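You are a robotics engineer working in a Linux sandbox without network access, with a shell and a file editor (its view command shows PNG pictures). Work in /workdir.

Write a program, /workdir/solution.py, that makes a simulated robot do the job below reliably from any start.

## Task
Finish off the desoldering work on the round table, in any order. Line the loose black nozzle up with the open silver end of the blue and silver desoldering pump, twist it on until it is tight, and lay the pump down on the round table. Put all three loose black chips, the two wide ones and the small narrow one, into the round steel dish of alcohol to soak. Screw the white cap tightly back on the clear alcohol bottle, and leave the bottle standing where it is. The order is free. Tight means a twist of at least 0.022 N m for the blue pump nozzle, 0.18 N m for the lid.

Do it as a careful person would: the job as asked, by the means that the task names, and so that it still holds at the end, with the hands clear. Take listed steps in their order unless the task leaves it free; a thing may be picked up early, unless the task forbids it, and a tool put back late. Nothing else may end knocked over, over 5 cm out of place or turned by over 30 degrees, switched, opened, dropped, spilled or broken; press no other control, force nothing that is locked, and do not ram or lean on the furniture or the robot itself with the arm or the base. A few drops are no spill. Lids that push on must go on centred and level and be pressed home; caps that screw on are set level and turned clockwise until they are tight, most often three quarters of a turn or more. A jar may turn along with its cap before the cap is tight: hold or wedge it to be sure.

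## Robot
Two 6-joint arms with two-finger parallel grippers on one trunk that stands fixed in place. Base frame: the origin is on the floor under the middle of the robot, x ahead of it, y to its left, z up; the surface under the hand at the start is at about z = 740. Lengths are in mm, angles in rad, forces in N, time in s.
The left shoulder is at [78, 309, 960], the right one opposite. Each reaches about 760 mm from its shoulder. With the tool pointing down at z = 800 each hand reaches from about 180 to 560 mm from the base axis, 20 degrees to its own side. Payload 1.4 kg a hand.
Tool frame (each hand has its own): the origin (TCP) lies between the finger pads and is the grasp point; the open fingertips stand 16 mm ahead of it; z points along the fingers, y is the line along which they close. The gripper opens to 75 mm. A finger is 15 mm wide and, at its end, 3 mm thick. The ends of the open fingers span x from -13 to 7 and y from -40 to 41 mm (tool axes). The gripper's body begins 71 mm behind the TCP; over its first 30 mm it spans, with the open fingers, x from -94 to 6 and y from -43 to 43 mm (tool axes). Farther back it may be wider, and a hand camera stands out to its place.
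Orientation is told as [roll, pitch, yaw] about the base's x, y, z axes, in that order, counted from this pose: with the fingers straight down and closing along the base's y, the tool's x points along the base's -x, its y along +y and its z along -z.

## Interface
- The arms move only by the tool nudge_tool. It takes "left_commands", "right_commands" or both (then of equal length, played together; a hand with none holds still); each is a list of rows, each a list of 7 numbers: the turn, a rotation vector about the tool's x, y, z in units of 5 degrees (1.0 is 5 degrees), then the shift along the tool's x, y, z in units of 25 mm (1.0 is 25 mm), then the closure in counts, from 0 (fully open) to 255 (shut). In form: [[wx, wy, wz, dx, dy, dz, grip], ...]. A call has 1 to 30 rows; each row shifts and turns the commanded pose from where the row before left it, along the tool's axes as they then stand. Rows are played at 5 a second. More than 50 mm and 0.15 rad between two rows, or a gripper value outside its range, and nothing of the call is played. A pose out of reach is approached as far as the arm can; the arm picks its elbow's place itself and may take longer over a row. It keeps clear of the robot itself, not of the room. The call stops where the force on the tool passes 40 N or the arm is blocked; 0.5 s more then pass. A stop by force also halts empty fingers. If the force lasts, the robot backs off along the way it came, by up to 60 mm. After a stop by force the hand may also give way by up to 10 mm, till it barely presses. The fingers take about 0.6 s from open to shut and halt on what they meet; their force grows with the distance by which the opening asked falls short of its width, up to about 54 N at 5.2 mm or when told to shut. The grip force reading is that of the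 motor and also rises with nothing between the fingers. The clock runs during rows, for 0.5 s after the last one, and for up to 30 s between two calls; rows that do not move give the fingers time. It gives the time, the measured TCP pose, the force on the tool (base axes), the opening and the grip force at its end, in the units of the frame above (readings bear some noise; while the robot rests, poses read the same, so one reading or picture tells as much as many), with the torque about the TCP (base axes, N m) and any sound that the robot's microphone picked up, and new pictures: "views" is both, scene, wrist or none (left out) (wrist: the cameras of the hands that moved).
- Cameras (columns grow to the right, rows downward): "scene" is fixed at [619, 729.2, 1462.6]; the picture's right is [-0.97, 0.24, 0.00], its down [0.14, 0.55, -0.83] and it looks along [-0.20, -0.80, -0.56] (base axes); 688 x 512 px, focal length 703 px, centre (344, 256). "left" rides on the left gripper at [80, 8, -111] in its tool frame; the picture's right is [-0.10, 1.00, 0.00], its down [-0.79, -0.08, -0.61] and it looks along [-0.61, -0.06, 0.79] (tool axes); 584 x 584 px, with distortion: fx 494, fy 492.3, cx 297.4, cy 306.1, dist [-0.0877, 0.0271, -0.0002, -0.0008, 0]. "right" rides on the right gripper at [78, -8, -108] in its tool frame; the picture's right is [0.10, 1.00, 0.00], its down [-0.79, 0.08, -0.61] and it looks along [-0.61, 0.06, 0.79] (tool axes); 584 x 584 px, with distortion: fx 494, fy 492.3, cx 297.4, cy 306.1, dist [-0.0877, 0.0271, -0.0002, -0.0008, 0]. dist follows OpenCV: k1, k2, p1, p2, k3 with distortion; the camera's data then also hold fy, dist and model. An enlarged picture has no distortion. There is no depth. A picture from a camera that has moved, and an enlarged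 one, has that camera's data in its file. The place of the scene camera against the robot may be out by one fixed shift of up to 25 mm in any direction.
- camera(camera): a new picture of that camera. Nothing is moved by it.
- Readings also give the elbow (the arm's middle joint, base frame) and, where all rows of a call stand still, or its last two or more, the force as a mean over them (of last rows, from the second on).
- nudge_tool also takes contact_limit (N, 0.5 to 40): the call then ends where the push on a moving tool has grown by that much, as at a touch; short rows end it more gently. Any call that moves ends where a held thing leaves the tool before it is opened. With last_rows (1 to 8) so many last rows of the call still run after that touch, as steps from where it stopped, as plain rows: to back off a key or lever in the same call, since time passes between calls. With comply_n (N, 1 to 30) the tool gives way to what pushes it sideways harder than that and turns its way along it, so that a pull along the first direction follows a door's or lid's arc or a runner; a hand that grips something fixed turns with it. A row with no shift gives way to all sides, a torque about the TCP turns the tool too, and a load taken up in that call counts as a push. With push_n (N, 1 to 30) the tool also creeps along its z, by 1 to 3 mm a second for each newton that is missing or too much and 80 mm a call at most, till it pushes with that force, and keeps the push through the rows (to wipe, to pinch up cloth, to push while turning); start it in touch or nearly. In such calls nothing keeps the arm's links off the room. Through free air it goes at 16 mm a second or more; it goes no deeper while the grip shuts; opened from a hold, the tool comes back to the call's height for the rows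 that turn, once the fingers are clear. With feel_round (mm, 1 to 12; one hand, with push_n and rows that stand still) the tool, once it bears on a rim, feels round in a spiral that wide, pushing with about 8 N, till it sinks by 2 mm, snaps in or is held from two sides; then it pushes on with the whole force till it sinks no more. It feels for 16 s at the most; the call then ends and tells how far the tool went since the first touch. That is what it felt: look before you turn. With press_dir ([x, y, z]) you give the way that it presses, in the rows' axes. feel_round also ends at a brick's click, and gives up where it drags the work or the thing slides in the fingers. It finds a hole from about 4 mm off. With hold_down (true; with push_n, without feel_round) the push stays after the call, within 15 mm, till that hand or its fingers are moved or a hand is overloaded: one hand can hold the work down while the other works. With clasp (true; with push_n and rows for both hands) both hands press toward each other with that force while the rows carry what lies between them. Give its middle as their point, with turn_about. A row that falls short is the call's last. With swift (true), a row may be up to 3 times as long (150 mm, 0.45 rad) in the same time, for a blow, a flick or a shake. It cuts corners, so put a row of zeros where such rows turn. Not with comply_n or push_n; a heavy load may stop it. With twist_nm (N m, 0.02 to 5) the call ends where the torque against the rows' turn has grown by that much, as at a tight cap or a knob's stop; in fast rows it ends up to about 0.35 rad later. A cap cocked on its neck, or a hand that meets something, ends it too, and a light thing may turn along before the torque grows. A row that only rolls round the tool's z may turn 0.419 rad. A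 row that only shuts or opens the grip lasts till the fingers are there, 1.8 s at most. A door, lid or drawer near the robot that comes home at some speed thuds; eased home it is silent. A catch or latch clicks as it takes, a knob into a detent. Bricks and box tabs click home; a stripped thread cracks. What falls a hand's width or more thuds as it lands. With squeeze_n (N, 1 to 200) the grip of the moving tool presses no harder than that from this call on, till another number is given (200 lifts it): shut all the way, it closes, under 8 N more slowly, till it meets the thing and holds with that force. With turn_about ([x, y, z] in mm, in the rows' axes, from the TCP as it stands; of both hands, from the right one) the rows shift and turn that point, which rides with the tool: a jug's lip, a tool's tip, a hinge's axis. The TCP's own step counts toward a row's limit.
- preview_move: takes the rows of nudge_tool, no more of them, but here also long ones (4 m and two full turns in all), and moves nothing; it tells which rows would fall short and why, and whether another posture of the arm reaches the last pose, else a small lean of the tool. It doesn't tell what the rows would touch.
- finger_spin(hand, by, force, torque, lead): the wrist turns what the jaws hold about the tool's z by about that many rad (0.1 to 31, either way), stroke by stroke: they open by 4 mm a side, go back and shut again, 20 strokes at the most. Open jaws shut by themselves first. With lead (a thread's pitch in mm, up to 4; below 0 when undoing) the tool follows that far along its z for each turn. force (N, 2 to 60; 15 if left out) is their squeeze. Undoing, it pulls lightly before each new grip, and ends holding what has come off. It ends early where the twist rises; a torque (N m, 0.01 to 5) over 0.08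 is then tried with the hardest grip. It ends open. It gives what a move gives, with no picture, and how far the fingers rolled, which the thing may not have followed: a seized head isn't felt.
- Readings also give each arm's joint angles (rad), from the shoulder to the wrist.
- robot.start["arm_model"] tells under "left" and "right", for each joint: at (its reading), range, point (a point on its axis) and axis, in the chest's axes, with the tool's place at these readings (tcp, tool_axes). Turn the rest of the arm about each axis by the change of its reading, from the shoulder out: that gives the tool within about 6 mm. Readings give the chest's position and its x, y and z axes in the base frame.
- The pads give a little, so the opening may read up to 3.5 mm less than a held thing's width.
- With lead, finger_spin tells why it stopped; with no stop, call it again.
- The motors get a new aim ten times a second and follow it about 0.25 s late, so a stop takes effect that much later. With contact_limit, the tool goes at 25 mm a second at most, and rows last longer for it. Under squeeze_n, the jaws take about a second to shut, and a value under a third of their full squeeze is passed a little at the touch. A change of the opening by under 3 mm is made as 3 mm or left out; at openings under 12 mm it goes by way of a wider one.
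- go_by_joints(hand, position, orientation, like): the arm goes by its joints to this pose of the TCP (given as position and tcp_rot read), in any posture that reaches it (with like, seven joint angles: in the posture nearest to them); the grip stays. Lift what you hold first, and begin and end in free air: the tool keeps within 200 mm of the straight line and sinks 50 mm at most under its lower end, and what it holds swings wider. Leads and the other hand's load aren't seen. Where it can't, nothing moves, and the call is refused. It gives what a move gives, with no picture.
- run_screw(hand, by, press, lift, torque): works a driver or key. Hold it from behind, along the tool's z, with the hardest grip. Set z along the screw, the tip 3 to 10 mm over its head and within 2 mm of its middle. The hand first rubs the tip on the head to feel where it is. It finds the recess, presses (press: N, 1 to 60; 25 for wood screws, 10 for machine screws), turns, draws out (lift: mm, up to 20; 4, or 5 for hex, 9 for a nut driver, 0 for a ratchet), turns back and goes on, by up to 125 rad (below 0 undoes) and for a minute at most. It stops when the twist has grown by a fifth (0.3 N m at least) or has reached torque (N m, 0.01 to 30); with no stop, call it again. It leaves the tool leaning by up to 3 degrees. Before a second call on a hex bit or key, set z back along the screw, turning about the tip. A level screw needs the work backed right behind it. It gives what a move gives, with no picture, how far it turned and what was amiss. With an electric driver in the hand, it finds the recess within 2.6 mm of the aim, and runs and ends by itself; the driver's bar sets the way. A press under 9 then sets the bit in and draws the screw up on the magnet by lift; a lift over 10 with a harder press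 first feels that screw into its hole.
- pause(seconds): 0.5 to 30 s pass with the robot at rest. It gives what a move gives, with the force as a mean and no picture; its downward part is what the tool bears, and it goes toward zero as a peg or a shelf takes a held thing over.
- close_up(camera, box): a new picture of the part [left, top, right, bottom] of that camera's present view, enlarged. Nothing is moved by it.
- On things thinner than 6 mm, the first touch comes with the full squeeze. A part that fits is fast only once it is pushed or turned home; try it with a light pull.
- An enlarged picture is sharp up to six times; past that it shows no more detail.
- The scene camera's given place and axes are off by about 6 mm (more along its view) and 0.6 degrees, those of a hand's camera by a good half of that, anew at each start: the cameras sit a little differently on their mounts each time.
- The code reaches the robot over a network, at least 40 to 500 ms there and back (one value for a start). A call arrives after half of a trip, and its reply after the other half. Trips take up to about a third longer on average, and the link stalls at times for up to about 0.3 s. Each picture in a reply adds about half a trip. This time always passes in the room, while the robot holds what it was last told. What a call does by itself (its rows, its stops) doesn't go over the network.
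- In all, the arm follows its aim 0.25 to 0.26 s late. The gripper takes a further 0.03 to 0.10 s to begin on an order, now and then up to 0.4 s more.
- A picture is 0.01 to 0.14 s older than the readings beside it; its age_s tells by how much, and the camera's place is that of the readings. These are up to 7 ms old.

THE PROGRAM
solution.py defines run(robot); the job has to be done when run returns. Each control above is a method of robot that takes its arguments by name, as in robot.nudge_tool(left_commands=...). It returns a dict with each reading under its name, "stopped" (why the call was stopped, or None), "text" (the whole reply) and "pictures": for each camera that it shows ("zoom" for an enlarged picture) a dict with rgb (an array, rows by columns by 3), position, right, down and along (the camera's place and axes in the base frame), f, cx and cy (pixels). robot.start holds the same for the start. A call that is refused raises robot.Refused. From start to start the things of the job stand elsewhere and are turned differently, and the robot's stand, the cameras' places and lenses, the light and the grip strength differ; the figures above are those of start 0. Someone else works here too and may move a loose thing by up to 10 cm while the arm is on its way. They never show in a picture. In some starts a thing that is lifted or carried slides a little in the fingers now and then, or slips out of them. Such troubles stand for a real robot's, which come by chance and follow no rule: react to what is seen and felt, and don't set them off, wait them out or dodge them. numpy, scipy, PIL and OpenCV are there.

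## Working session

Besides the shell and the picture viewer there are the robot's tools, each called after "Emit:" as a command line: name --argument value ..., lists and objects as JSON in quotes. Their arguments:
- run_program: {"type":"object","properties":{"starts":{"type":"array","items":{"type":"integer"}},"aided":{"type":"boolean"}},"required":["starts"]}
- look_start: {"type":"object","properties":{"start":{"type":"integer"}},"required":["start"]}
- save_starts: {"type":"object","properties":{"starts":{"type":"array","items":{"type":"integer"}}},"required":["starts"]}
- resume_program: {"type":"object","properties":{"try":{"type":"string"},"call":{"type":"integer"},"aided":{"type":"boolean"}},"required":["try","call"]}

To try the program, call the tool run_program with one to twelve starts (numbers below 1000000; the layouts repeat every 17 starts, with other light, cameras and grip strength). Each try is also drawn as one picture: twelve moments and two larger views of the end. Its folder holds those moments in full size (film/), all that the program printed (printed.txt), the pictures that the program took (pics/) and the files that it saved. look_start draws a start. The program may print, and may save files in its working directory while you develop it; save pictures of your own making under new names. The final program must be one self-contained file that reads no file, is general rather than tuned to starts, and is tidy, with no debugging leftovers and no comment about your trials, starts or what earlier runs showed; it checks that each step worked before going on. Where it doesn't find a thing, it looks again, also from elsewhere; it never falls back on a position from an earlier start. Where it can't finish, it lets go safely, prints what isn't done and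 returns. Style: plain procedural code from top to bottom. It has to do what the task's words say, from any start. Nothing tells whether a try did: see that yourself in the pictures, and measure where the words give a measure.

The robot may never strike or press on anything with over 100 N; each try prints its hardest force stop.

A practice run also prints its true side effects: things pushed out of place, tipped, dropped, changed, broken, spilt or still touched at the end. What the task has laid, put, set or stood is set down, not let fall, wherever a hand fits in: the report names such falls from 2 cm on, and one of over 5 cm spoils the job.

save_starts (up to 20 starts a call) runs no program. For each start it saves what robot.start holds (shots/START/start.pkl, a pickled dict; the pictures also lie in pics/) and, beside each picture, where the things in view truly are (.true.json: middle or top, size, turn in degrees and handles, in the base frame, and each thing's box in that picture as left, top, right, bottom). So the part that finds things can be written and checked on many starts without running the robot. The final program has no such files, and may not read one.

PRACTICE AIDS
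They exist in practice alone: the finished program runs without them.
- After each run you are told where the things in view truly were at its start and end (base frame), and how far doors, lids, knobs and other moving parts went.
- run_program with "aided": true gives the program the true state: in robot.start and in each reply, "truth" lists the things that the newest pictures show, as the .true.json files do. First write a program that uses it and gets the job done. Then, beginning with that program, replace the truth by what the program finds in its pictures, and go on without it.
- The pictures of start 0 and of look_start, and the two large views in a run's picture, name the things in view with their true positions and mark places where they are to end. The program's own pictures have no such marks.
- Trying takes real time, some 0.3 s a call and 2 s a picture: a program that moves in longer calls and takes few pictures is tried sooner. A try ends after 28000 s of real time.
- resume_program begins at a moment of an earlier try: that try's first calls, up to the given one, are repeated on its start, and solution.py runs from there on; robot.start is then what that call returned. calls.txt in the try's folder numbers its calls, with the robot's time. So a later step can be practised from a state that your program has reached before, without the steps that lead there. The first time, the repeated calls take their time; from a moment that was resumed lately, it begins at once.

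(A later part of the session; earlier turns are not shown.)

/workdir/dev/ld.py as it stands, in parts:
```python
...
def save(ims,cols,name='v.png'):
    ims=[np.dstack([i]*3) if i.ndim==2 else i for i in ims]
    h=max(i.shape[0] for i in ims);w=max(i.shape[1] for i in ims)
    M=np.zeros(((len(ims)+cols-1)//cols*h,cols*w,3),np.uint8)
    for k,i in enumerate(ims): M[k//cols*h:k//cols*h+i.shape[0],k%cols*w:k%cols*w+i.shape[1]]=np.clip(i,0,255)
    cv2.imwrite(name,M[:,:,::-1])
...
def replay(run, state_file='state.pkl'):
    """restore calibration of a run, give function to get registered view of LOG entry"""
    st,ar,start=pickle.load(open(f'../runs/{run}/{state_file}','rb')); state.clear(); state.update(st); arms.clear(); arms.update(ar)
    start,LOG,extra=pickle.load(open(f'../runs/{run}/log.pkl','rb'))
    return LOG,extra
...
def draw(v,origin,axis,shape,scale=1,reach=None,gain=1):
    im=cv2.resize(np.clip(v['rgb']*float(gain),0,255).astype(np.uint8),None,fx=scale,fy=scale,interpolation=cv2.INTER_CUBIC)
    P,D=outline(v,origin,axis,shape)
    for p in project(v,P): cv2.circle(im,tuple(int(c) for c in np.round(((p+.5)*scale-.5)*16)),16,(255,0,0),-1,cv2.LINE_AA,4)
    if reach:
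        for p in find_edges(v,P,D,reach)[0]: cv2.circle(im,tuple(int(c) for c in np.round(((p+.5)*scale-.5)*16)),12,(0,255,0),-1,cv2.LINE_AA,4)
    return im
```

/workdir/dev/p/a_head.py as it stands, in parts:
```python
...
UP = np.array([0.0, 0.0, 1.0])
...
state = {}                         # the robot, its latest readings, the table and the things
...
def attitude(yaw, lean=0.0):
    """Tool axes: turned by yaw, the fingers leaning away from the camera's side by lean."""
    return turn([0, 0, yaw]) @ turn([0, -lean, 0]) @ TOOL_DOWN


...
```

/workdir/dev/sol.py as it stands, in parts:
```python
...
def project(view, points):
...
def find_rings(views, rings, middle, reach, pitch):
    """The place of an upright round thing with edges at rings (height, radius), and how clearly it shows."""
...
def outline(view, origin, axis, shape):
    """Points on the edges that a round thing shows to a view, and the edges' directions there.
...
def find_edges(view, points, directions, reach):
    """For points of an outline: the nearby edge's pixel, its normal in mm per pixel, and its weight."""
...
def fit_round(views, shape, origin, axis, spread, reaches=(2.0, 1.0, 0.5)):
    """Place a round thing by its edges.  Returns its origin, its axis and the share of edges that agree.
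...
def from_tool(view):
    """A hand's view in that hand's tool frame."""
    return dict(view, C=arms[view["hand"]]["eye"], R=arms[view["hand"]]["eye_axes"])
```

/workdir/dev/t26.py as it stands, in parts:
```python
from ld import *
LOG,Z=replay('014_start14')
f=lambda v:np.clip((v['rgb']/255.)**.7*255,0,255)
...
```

View /workdir/dev/m0.png

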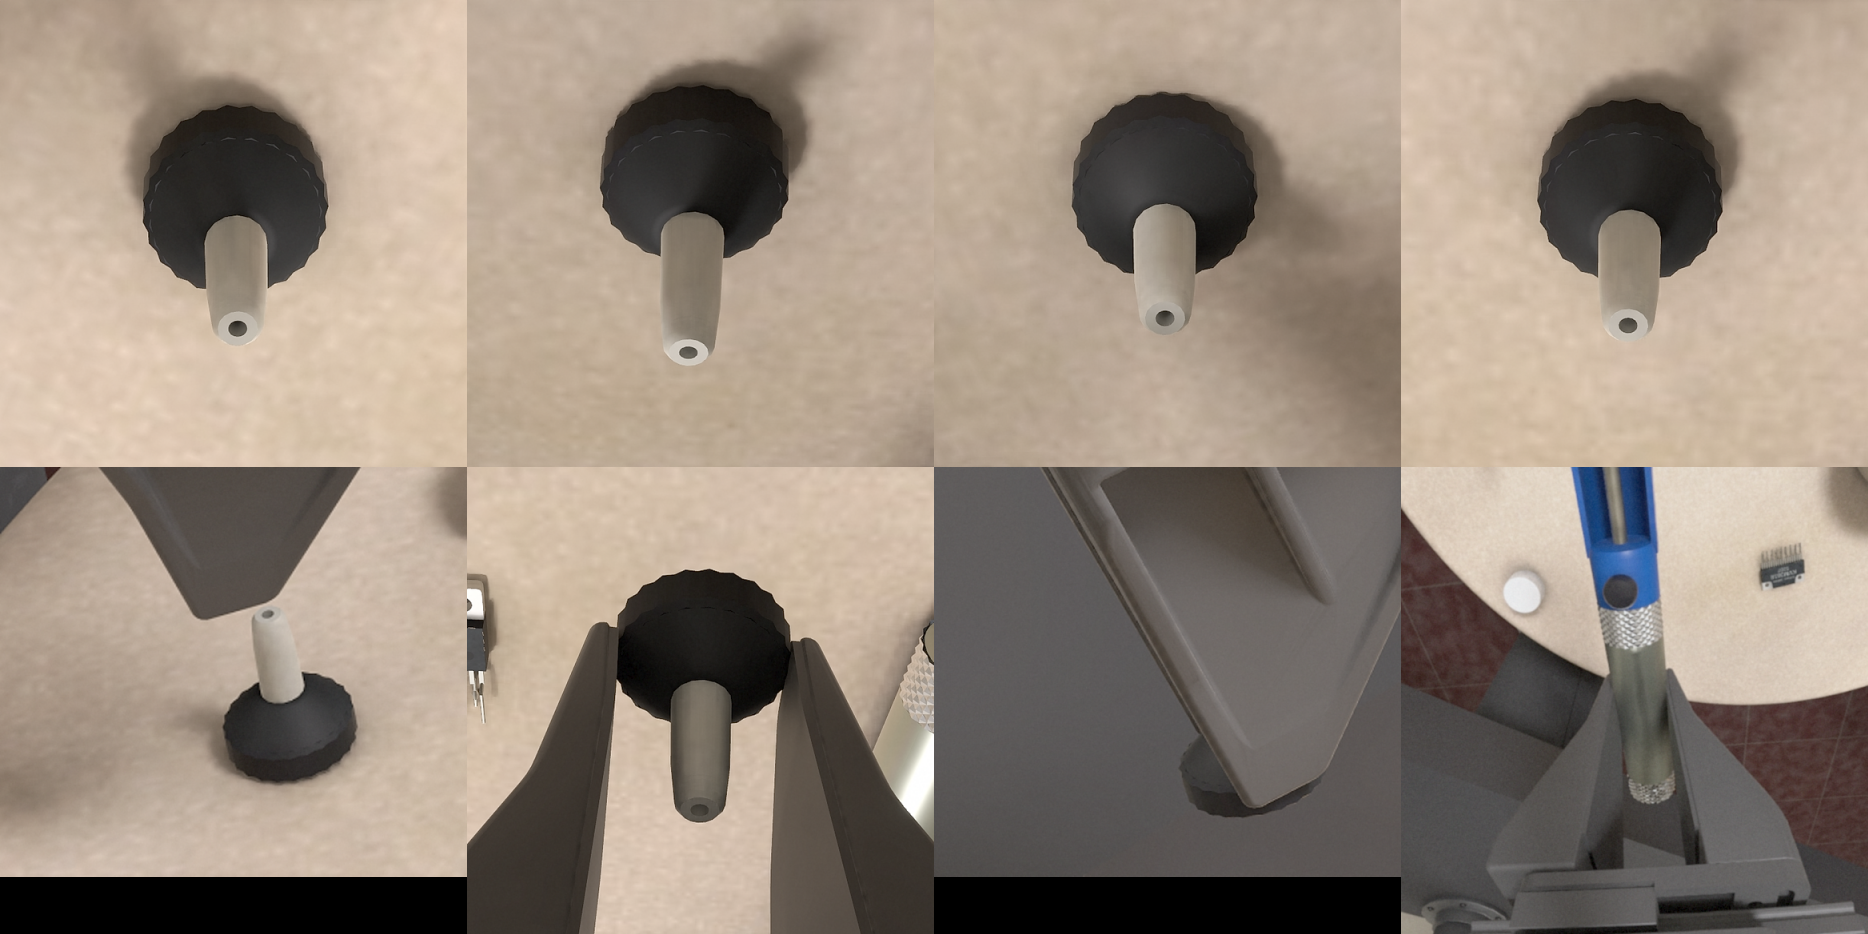

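View /workdir/dev/m1.png

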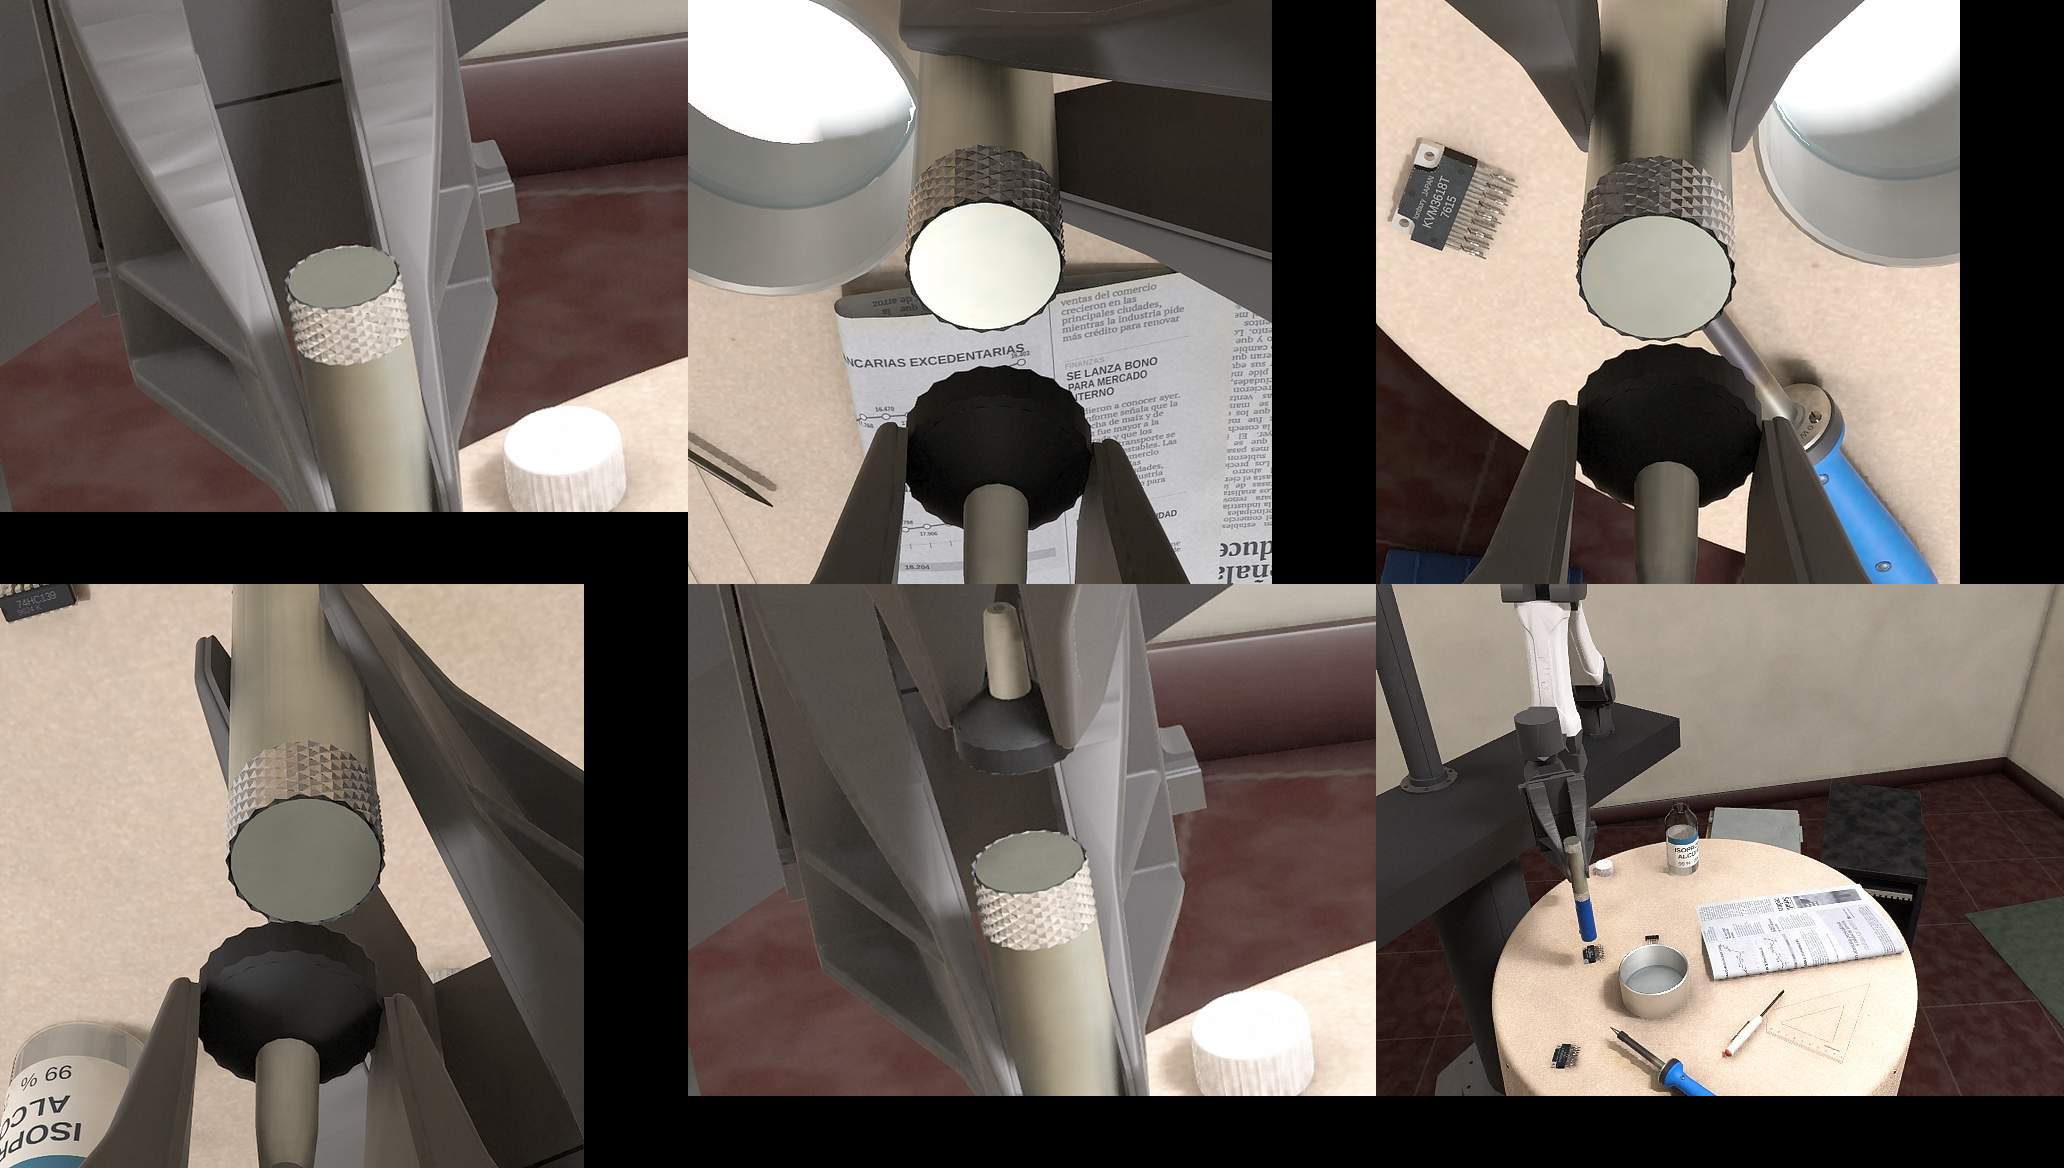

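```bash
cd /workdir/dev; cat > t27.py <<'EOF'
from ld import *
LOG,Z=replay('014_start14')
N=state['things']['nozzle']['place']
def calib(views,shape,o,a,spread,free):
    """free: list of (entry, index) of shape numbers to fit"""
    shape=[list(s) for s in shape]
    for it in range(3):
        o,a,sc=fit_round(views,shape,o,a,spread)
        edges=[find_edges(v,*outline(v,o,a,shape),0.7) for v in views]
        def res(x):
            s=[list(e) for e in shape]
            for (i,j),d in zip(free,x[3:]): s[i][j]+=d
            return np.concatenate([w*((project(v,outline(v,o+x[:3]*spread[:3],a,s)[0])-p)*n).sum(1) for v,(p,n,w) in zip(views,edges)]+[x*.05])
        x=least_squares(res,np.zeros(3+len(free)),loss='cauchy',f_scale=.2).x
        for (i,j),d in zip(free,x[3:]): shape[i][j]=round(float(shape[i][j]+d),2)
    return shape,o,a,sc
NZ=[('near',9.8,0),('far',9.8,5),('whole',2.4,27),('whole',1,27),('sides',3.2,13,21),('near',3.2,11.5)]
V=Z['noz'][:4]
for v in V: v['free'][:]=1
sh,o,a,sc=calib(V,NZ,N,UP,np.array([2,2,.01,.001]),[(0,1),(1,1),(1,2),(2,1),(2,2),(3,1),(3,2),(4,1),(5,2)]); print(sh,o,a,sc)
for v in V: print(fit_round([v],sh,N,UP,np.array([2,2,.3,.01])),fit_round([v],sh,N,UP,np.array([2,2,2,.1])))
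hv=from_tool(Z['held'][0]); hv['free'][:]=1
R=attitude(0,.19); o2,a2,s2=fit_round([hv],sh,np.array([.5,0,16])+R.T@[0,0,-4.5],R.T@UP,np.array([3,1,3,.1])); print(o2,a2,s2,np.array([.5,0,16])+R.T@[0,0,-4.5],R.T@UP)
ims=[draw(V[0],o,a,sh,gain=1.3),draw(V[1],o,a,sh,gain=1.3),draw(hv,o2,a2,sh,gain=1.3)]
MO=[('whole',9.5,0),('sides',10,-15,-40),('near',10.2,-12)]
V=Z['mouth'][1:4]
for v in V: v['free'][:]=1
p,sc=find_rings(V,[(Z['M'][2]-740,9.5)],Z['M'],8,.3); print(p,sc)
sh,o,a,sc=calib(V,MO,np.r_[p[:2],Z['M'][2]],UP,np.array([2,2,3,.05]),[(0,1),(1,1),(2,2)]); print(sh,o,a,sc,Z['M'])
for v in V+[Z['mouth'][4]]: print(fit_round([v],sh,o,a,np.array([2,2,2,.05])))
ims+=[draw(v,o,a,sh) for v in V]
save(ims,3)
EOF
python3 t27.py
```

```text
[['near', 9.84, 0], ['far', 9.96, 4.67], ['whole', 1.99, 26.31], ['whole', 0.9, 26.34], ['sides', 3.18, 13, 21], ['near', 3.2, 10.52]] [291.05 -83.91 740.49] [-0.01 -0.01  1.  ] 0.953125
(array([291.01, -83.87, 740.89]), array([-0.,  0.,  1.]), 0.96875) (array([290.95, -83.85, 741.02]), array([-0.01,  0.  ,  1.  ]), 0.9635416666666666)
(array([291.3 , -83.63, 740.05]), array([-0.  , -0.01,  1.  ]), 0.9583333333333334) (array([291.1 , -83.91, 740.43]), array([-0.01, -0.01,  1.  ]), 0.96875)
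(array([291.02, -84.24, 741.09]), array([ 0., -0.,  1.]), 0.9791666666666666) (array([291.06, -84.31, 741.25]), array([ 0.  , -0.01,  1.  ]), 0.9739583333333334)
(array([291.11, -83.82, 740.06]), array([-0., -0.,  1.]), 0.9739583333333334) (array([290.84, -84.11, 740.73]), array([-0., -0.,  1.]), 0.9739583333333334)
[ 2.08  0.29 20.18] [-0.18 -0.01 -0.98] 0.9375 [ 1.35  0.   20.42] [-0.19  0.   -0.98]
[ 372.67 -106.31  740.  ] 0.2771515884540823
[['whole', 9.25, 0], ['sides', 9.61, -15, -40], ['near', 10.2, -10.35]] [ 374.43 -105.35  949.83] [-0.01 -0.01  1.  ] 0.6979166666666666 [ 376.   -104.4   952.61]
(array([ 375.19, -104.39,  947.73]), array([ 0.  , -0.01,  1.  ]), 0.9166666666666666)
(array([ 374.96, -105.58,  949.33]), array([-0.02, -0.01,  1.  ]), 0.8958333333333334)
(array([ 374.68, -105.19,  949.27]), array([ 0.  , -0.02,  1.  ]), 0.8229166666666666)
(array([ 375.23, -105.86,  949.57]), array([ 0.01, -0.04,  1.  ]), 0.7604166666666666)
```

View /workdir/dev/v.png

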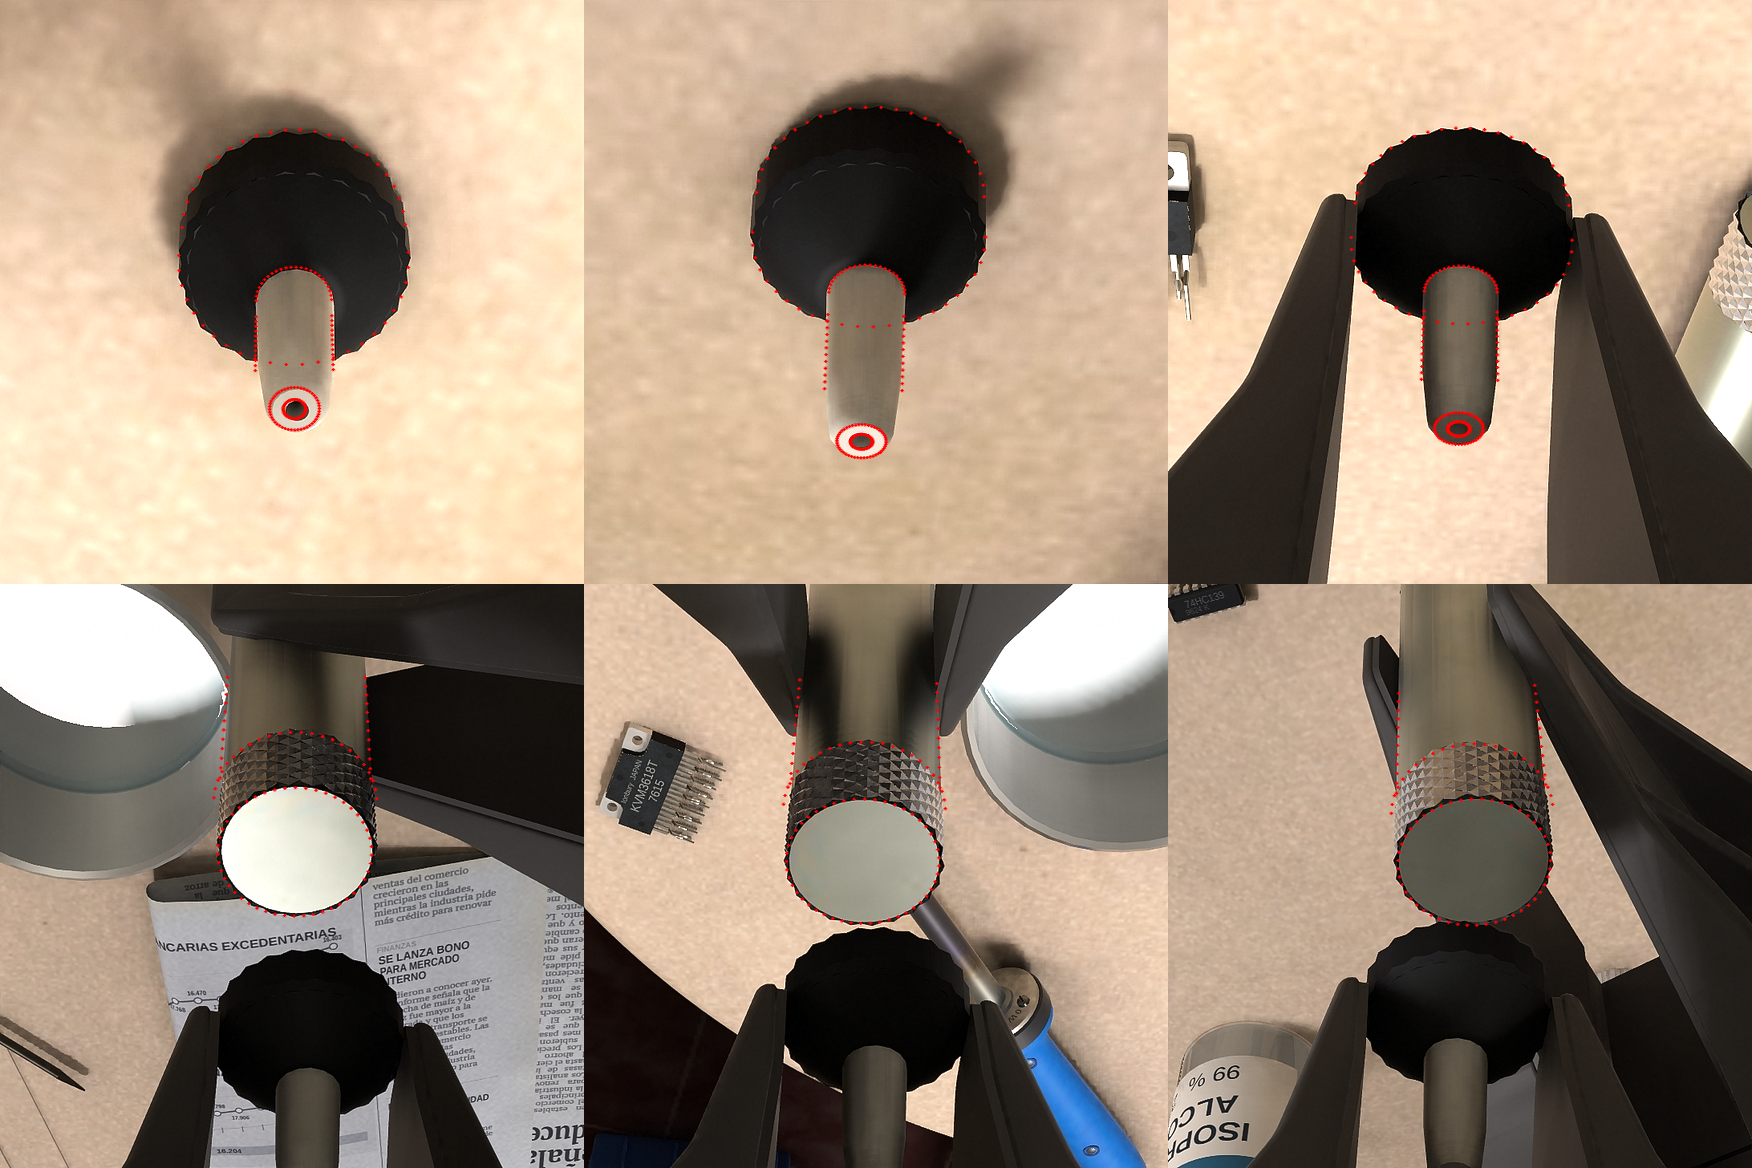

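```bash
cd /workdir; ls dev dev/p runs; cat dev/build.sh
```

```text
dev:
build.sh
bv.pkl
cal
e1.py
e2.py
e3.py
kin.py
ld.py
lib0.py
m0.png
m1.png
m2.png
map10.png
map2.png
map4.png
mont.py
p
reg.py
reg10.pkl
reg2.pkl
reg4.pkl
sol.py
summ.py
t1.py
t10.py
t11.py
t12.py
t13.py
t14.py
t15.py
t16.py
t17.py
t18.py
t19.py
t2.py
t20.py
t21.py
t22.py
t23.py
t24.py
t25.py
t26.py
t27.py
t3.py
t4.py
t5.py
t6.py
t7.py
t8.py
t9.py
v.png
vis0.py
x1.py
x2.py
x3.py
x4.py
x5.py
x6.py
x7.py

dev/p:
a_head.py
b_kin.py
c_move.py
d_view.py
e_cloth.py
f_survey.py
g_find.py
h_fit.py
y_log.py

runs:
002_start2
003_start2
004_start10
004_start2
004_start4
005_start2
006_start0
006_start1
006_start10
006_start11
006_start13
006_start15
006_start3
006_start5
006_start7
006_start8
007_start0
008_start14
009_start14
010_start14
011_start14
012_start14
012_start5
013_start14
013_start5
014_start14
#!/bin/bash
# build.sh experiment.py : parts + logging + experiment -> solution.py
cd /workdir/dev; cat p/[a-w]_*.py p/y_log.py "$@" > ../solution.py; cat p/[a-w]_*.py > sol.py
```

```bash
cd /workdir/dev/p; cat a_head.py b_kin.py c_move.py d_view.py
```

```text
"""Finish off the desoldering work: chips into the dish, nozzle on the pump, cap on the bottle.

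The arms' readings are several degrees off, so every hand picture is matched against the
weave of the tablecloth as the scene camera sees it.  That gives the true pose of the hand.
All places below are in that table frame, in mm; angles are in rad.
"""
import cv2
import numpy as np
from scipy.optimize import least_squares
from scipy.spatial.transform import Rotation

HANDS = ("left", "right")
TABLE_Z = 740.0
TABLE_RADIUS = 283.0
CLEAR_Z = 945.0                    # height of the TCP at which the fingers pass over everything
TIP = 16.0                         # the fingertips stand this far ahead of the TCP
UP = np.array([0.0, 0.0, 1.0])
TOOL_DOWN = np.diag([-1.0, 1.0, -1.0])
JOINTS = [0, 1, 3, 4, 5, 6]        # the readings' third joint is fixed
SAG = np.radians([0.0, 0.05, 0.05, 0.7, 0.6, 0.3])    # usual give of each joint per N m

state = {}                         # the robot, its latest readings, the table and the things
arms = {}                          # for each hand: its model, calibration and last command


class Trouble(Exception):
    """A step did not work out."""


# ---------------------------------------------------------------- geometry

def norm(v):
    return float(np.linalg.norm(v))


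def unit(v):
    return np.asarray(v, float) / norm(v)


def turn(rotvec):
    return cv2.Rodrigues(np.asarray(rotvec, float))[0]


def rotvec_of(matrix):
    return Rotation.from_matrix(matrix).as_rotvec()


def orthonormal(matrix):
    u, _, vt = np.linalg.svd(matrix)
    return u @ vt


def attitude(yaw, lean=0.0):
    """Tool axes: turned by yaw, the fingers leaning away from the camera's side by lean."""
    return turn([0, 0, yaw]) @ turn([0, -lean, 0]) @ TOOL_DOWN


def heading(angle):
    return np.array([np.cos(angle), np.sin(angle), 0.0])


def wrap(angle):
    return (angle + np.pi) % (2 * np.pi) - np.pi


def at_height(point, height):
    return np.array([point[0], point[1], TABLE_Z + height])


# ---------------------------------------------------------------- arm model

def load_arm(hand, start):
    model = start["arm_model"][hand]
    chest = np.array(start["chest position"], float)
    axes = np.array(model["axis"], float)[JOINTS]
    camera = make_view(start["pictures"][hand])
    position, rotation = read_pose(hand)
    arm = dict(at=np.array(model["at"])[JOINTS], limits=np.array(model["range"])[JOINTS],
               points=np.array(model["point"])[JOINTS] + chest,
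               axes=axes / np.linalg.norm(axes, axis=1)[:, None],
               tcp=np.array(model["tcp"]) + chest, tool=orthonormal(np.array(model["tool_axes"]).T),
               eye=rotation.T @ (camera["C"] - position), eye_axes=rotation.T @ camera["R"],
               offsets=np.zeros(6), sag=SAG.copy(), shift=np.zeros(3),
               fix=(np.zeros(3), np.zeros(3)), grip=0)
    arms[hand] = arm
    arm["aim"] = read_joints(hand)


def chain(hand, q):
    """The tool's place and axes, and each joint's point and axis, at the joint angles q."""
    arm = arms[hand]
    rotation, shift, points, axes = np.eye(3), np.zeros(3), [], []
    for point, axis, angle in zip(arm["points"], arm["axes"], q - arm["at"]):
        points.append(rotation @ point + shift)
        axes.append(rotation @ axis)
        step = turn(axis * angle)
        shift = shift + rotation @ (point - step @ point)
        rotation = rotation @ step
    return rotation @ arm["tcp"] + shift, rotation @ arm["tool"], np.array(points), np.array(axes)


def gravity_torques(hand, q):
    position, rotation, points, axes = chain(hand, q)
    middles = np.array([(points[1] + points[2]) / 2, (points[2] + points[3]) / 2, points[4],
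                        points[5], position + rotation @ [-44, 0, -90]])
    weights = np.array([1.5, 1.0, 0.45, 0.4, 0.7]) * 9.81e-3
    torques = np.zeros(6)
    for j in range(1, 6):
        lever = weights[j - 1:] @ (middles[j - 1:] - points[j])
        torques[j] = axes[j, 1] * lever[0] - axes[j, 0] * lever[1]
    return torques


def true_chain(hand, q):
    """As chain, but where the arm truly stands when its joints read q."""
    arm = arms[hand]
    position, rotation, points, axes = chain(hand, q + arm["offsets"] + arm["sag"] * gravity_torques(hand, q))
    shift = arm["shift"] + arm["fix"][0]
    return position + shift, turn(arm["fix"][1]) @ rotation, points + shift, axes


def solve_joints(hand, position, rotation, q, model=true_chain, steps=40):
    """Joint readings near q that bring the tool to a pose, and by how much (mm) they miss it."""
    low, high = arms[hand]["limits"].T
    for _ in range(steps):
        here, axes_here, points, axes = model(hand, q)
        error = np.r_[position - here, 200 * cv2.Rodrigues(rotation @ axes_here.T)[0].ravel()]
        if norm(error) < 0.02:
            break
        jacobian = np.vstack([np.cross(axes, here - points).T, 200 * axes.T])
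        step = np.linalg.solve(jacobian.T @ jacobian + 50 * np.eye(6), jacobian.T @ error)
        moved = np.clip(q + step * min(1.0, 0.4 / np.abs(step).max()), low, high)
        if np.abs(moved - q).max() < 1e-4:
            break
        q = moved
    return q, norm(error)


def bearing(hand, point):
    """The direction from an arm's base to a point."""
    base = arms[hand]["points"][0]
    return np.arctan2(point[1] - base[1], point[0] - base[0])


def posture(hand, position, rotation, margin=0.06):
    """Joint readings for a pose, well inside their ranges and with the elbow bent, or None."""
    side = 1.0 if hand == "right" else -1.0
    towards = bearing(hand, position)
    roll = wrap(towards - np.arctan2(-rotation[0, 1], rotation[1, 1]))
    seed = np.array([side * towards, 0.7, 1.3, 1.0, np.pi / 2, np.clip(side * roll, -2, 2)])
    q, miss = solve_joints(hand, position, rotation, seed)
    low, high = arms[hand]["limits"].T
    inside = np.all(q > low + margin) and np.all(q < high - margin) and q[2] > 0.42 + margin
    return q if miss < 0.3 and inside else None


def read_pose(hand):
    readings = state["readings"]
    rotation = Rotation.from_euler("xyz", readings[hand + "_tcp_rot"]).as_matrix() @ TOOL_DOWN
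    return np.array(readings[hand + "_position"], float), rotation


def read_joints(hand):
    """The joint readings, refined by the finer reading of the tool's place."""
    q = np.array(state["readings"][hand + "_joint angles"], float)[JOINTS]
    return solve_joints(hand, *read_pose(hand), q, chain, steps=2)[0]


def tool_pose(hand):
    return true_chain(hand, read_joints(hand))[:2]


def opening(hand):
    return state["readings"][hand + "_grip_width"]


# ---------------------------------------------------------------- moving

def call(name, **arguments):
    reply = getattr(state["robot"], name)(**arguments)
    state["readings"].update({key: value for key, value in reply.items() if key != "pictures"})
    return reply


def rows_through(hand, path, grip):
    """Rows for nudge_tool that lead the command through a list of joint angles."""
    rows = []
    position, rotation = chain(hand, arms[hand]["aim"])[:2]
    for q in path:
        next_position, next_rotation = chain(hand, q)[:2]
        spin = rotvec_of(rotation.T @ next_rotation)
        parts = int(max(norm(spin) / 0.145, norm(next_position - position) / 48)) + 1
        for _ in range(parts):
            shift = rotation.T @ (next_position - position) / parts
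            rows.append([*map(float, spin / parts / np.radians(5)), *map(float, shift / 25), int(grip)])
            rotation = rotation @ turn(spin / parts)
        position, rotation = next_position, next_rotation
    return rows


def play(hand, path, **options):
    """Lead the command through a list of joint angles.  Returns why it stopped, or None."""
    arm = arms[hand]
    rows = rows_through(hand, path, arm["grip"])
    for first in range(0, len(rows), 30):
        reply = call("nudge_tool", **{hand + "_commands": rows[first:first + 30]}, **options)
        if reply["stopped"]:
            arm["aim"] = read_joints(hand)
            return reply["stopped"]
    arm["aim"] = path[-1] if np.abs(path[-1] - read_joints(hand)).max() < 0.15 else read_joints(hand)
    return None


def swing(hand, q, pace=1.0):
    """Go by the joints to the readings q, through free air."""
    arm = arms[hand]
    begin = arm["aim"]
    travel = norm(chain(hand, q)[0] - chain(hand, begin)[0])
    count = int(max(travel / 35, np.abs(q - begin).max() / 0.11) / pace) + 2
    shares = np.linspace(0, 1, count + 1)[1:]
    arm["fix"] = (np.zeros(3), np.zeros(3))
    stopped = play(hand, [begin + (q - begin) * (s + (1 - np.cos(np.pi * s)) / 2) / 2 for s in shares])
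    if stopped:
        raise Trouble(f"the {hand} arm was stopped on its way: {stopped}")


def straight_path(hand, position, rotation, step):
    """Joint readings along the straight line from where the tool stands to a pose."""
    q = read_joints(hand)
    begin, begin_rotation = true_chain(hand, q)[:2]
    spin = rotvec_of(rotation @ begin_rotation.T)
    count = int(max(norm(position - begin) / step, norm(spin) / 0.1)) + 1
    path = []
    for share in np.linspace(0, 1, count + 1)[1:]:
        q = solve_joints(hand, begin + share * (position - begin), turn(share * spin) @ begin_rotation, q)[0]
        path.append(q)
    return path


def line(hand, position, rotation=None, step=20.0, **options):
    """Move the tool straight to a pose.  Returns why it stopped, or None."""
    rotation = tool_pose(hand)[1] if rotation is None else rotation
    return play(hand, straight_path(hand, position, rotation, step), **options)


def settle(hand, position, rotation, tolerance=1.0, tries=6):
    """Work the command through the joints' friction until the tool stands at a pose."""
    for _ in range(tries):
        here, axes = tool_pose(hand)
        if norm(position - here) < tolerance and norm(rotvec_of(rotation @ axes.T)) < 0.02:
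            return
        q = read_joints(hand)
        if play(hand, [arms[hand]["aim"] + solve_joints(hand, position, rotation, q)[0] - q]):
            return


def set_grip(hand, width, squeeze=200):
    """Open or shut the fingers to a width in mm."""
    arms[hand]["grip"] = int(round(np.clip(255 * (1 - width / 75), 0, 255)))
    call("nudge_tool", **{hand + "_commands": [[0, 0, 0, 0, 0, 0, arms[hand]["grip"]]]}, squeeze_n=squeeze)


def park(hand):
    side = 1.0 if hand == "left" else -1.0
    swing(hand, posture(hand, np.array([235.0, side * 400, 1010.0]), attitude(side * 0.5)))


# ---------------------------------------------------------------- pictures

def make_view(picture):
    axes = orthonormal(np.array([picture["right"], picture["down"], picture["along"]], float).T)
    lens = np.array([[picture["f"], 0, picture["cx"]], [0, picture.get("fy", picture["f"]), picture["cy"]], [0, 0, 1.0]])
    return dict(rgb=np.ascontiguousarray(picture["rgb"]), C=np.array(picture["position"], float), R=axes,
                K=lens, dist=np.array(picture.get("dist", np.zeros(5)), float))


def project(view, points):
    local = (points - view["C"]) @ view["R"]
    depth = np.maximum(local[..., 2], 1e-3)
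    x, y = local[..., 0] / depth, local[..., 1] / depth
    k1, k2, p1, p2, _ = view["dist"]
    if k1:
        r2 = np.minimum(x * x + y * y, 2.0)
        scale = 1 + k1 * r2 + k2 * r2 * r2
        x, y = (x * scale + 2 * p1 * x * y + p2 * (r2 + 2 * x * x),
                y * scale + p1 * (r2 + 2 * y * y) + 2 * p2 * x * y)
    lens = view["K"]
    return np.stack([lens[0, 0] * x + lens[0, 2], lens[1, 1] * y + lens[1, 2]], -1)


def rays(view, pixels):
    flat = cv2.undistortPoints(np.array(pixels, float).reshape(-1, 1, 2), view["K"], view["dist"]).reshape(-1, 2)
    return np.c_[flat, np.ones(len(flat))] @ view["R"].T


def on_level(view, pixels, height=0.0):
    """Where the rays through pixels meet the level plane at a height over the table."""
    directions = rays(view, pixels)
    return view["C"] + directions * ((TABLE_Z + height - view["C"][2]) / directions[:, 2])[:, None]


def sample(view, points, image=None):
    """The picture's values at a two-dimensional array of points in space."""
    pixels = project(view, points).astype(np.float32)
    return cv2.remap(view["rgb"] if image is None else image, pixels[..., 0], pixels[..., 1], cv2.INTER_LINEAR)


def level_grid(corner, shape, pitch, height=0.0):
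    grid = np.empty((*shape, 3), np.float32)
    grid[..., 0] = (corner[0] + pitch * np.arange(shape[0]))[:, None]
    grid[..., 1] = corner[1] + pitch * np.arange(shape[1])
    grid[..., 2] = TABLE_Z + height
    return grid


def displaced(view, change):
    """A view whose camera is shifted by change[:3] and turned by change[3:] mm at 300 mm."""
    return dict(view, C=view["C"] + change[:3], R=turn(change[3:] / 300) @ view["R"])


def blur(image, sigma):
    return cv2.GaussianBlur(image, (0, 0), sigma)


def scene_view(box=None):
    if box is None:
        view = make_view(call("camera", camera="scene")["pictures"]["scene"])
    else:
        view = make_view(call("close_up", camera="scene", box=[int(v) for v in box])["pictures"]["zoom"])
    return dict(view, C=state["scene"]["C"], R=state["scene"]["R"])


def scene_close_up(middle, reach):
    """An enlarged scene picture of everything within reach of a point."""
    whole = state["scene"]
    rows, columns = whole["rgb"].shape[:2]
    half = reach * whole["K"][0, 0] / norm(middle - whole["C"]) * np.array([1.0, rows / columns])
    centre = np.clip(project(whole, middle), half, [columns, rows] - half)
    return scene_view([*(centre - half), *(centre + half)])


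def hand_view(hand, box=None):
    """A new picture of a hand's camera, placed by the calibrated arm model."""
    if box is None:
        view = make_view(call("camera", camera=hand)["pictures"][hand])
    else:
        view = make_view(call("close_up", camera=hand, box=[int(v) for v in box])["pictures"]["zoom"])
    return dict(view, **camera_pose(hand, *tool_pose(hand)), hand=hand, q=read_joints(hand), width=opening(hand))


def camera_pose(hand, position, rotation):
    return dict(C=position + rotation @ arms[hand]["eye"], R=rotation @ arms[hand]["eye_axes"])
```

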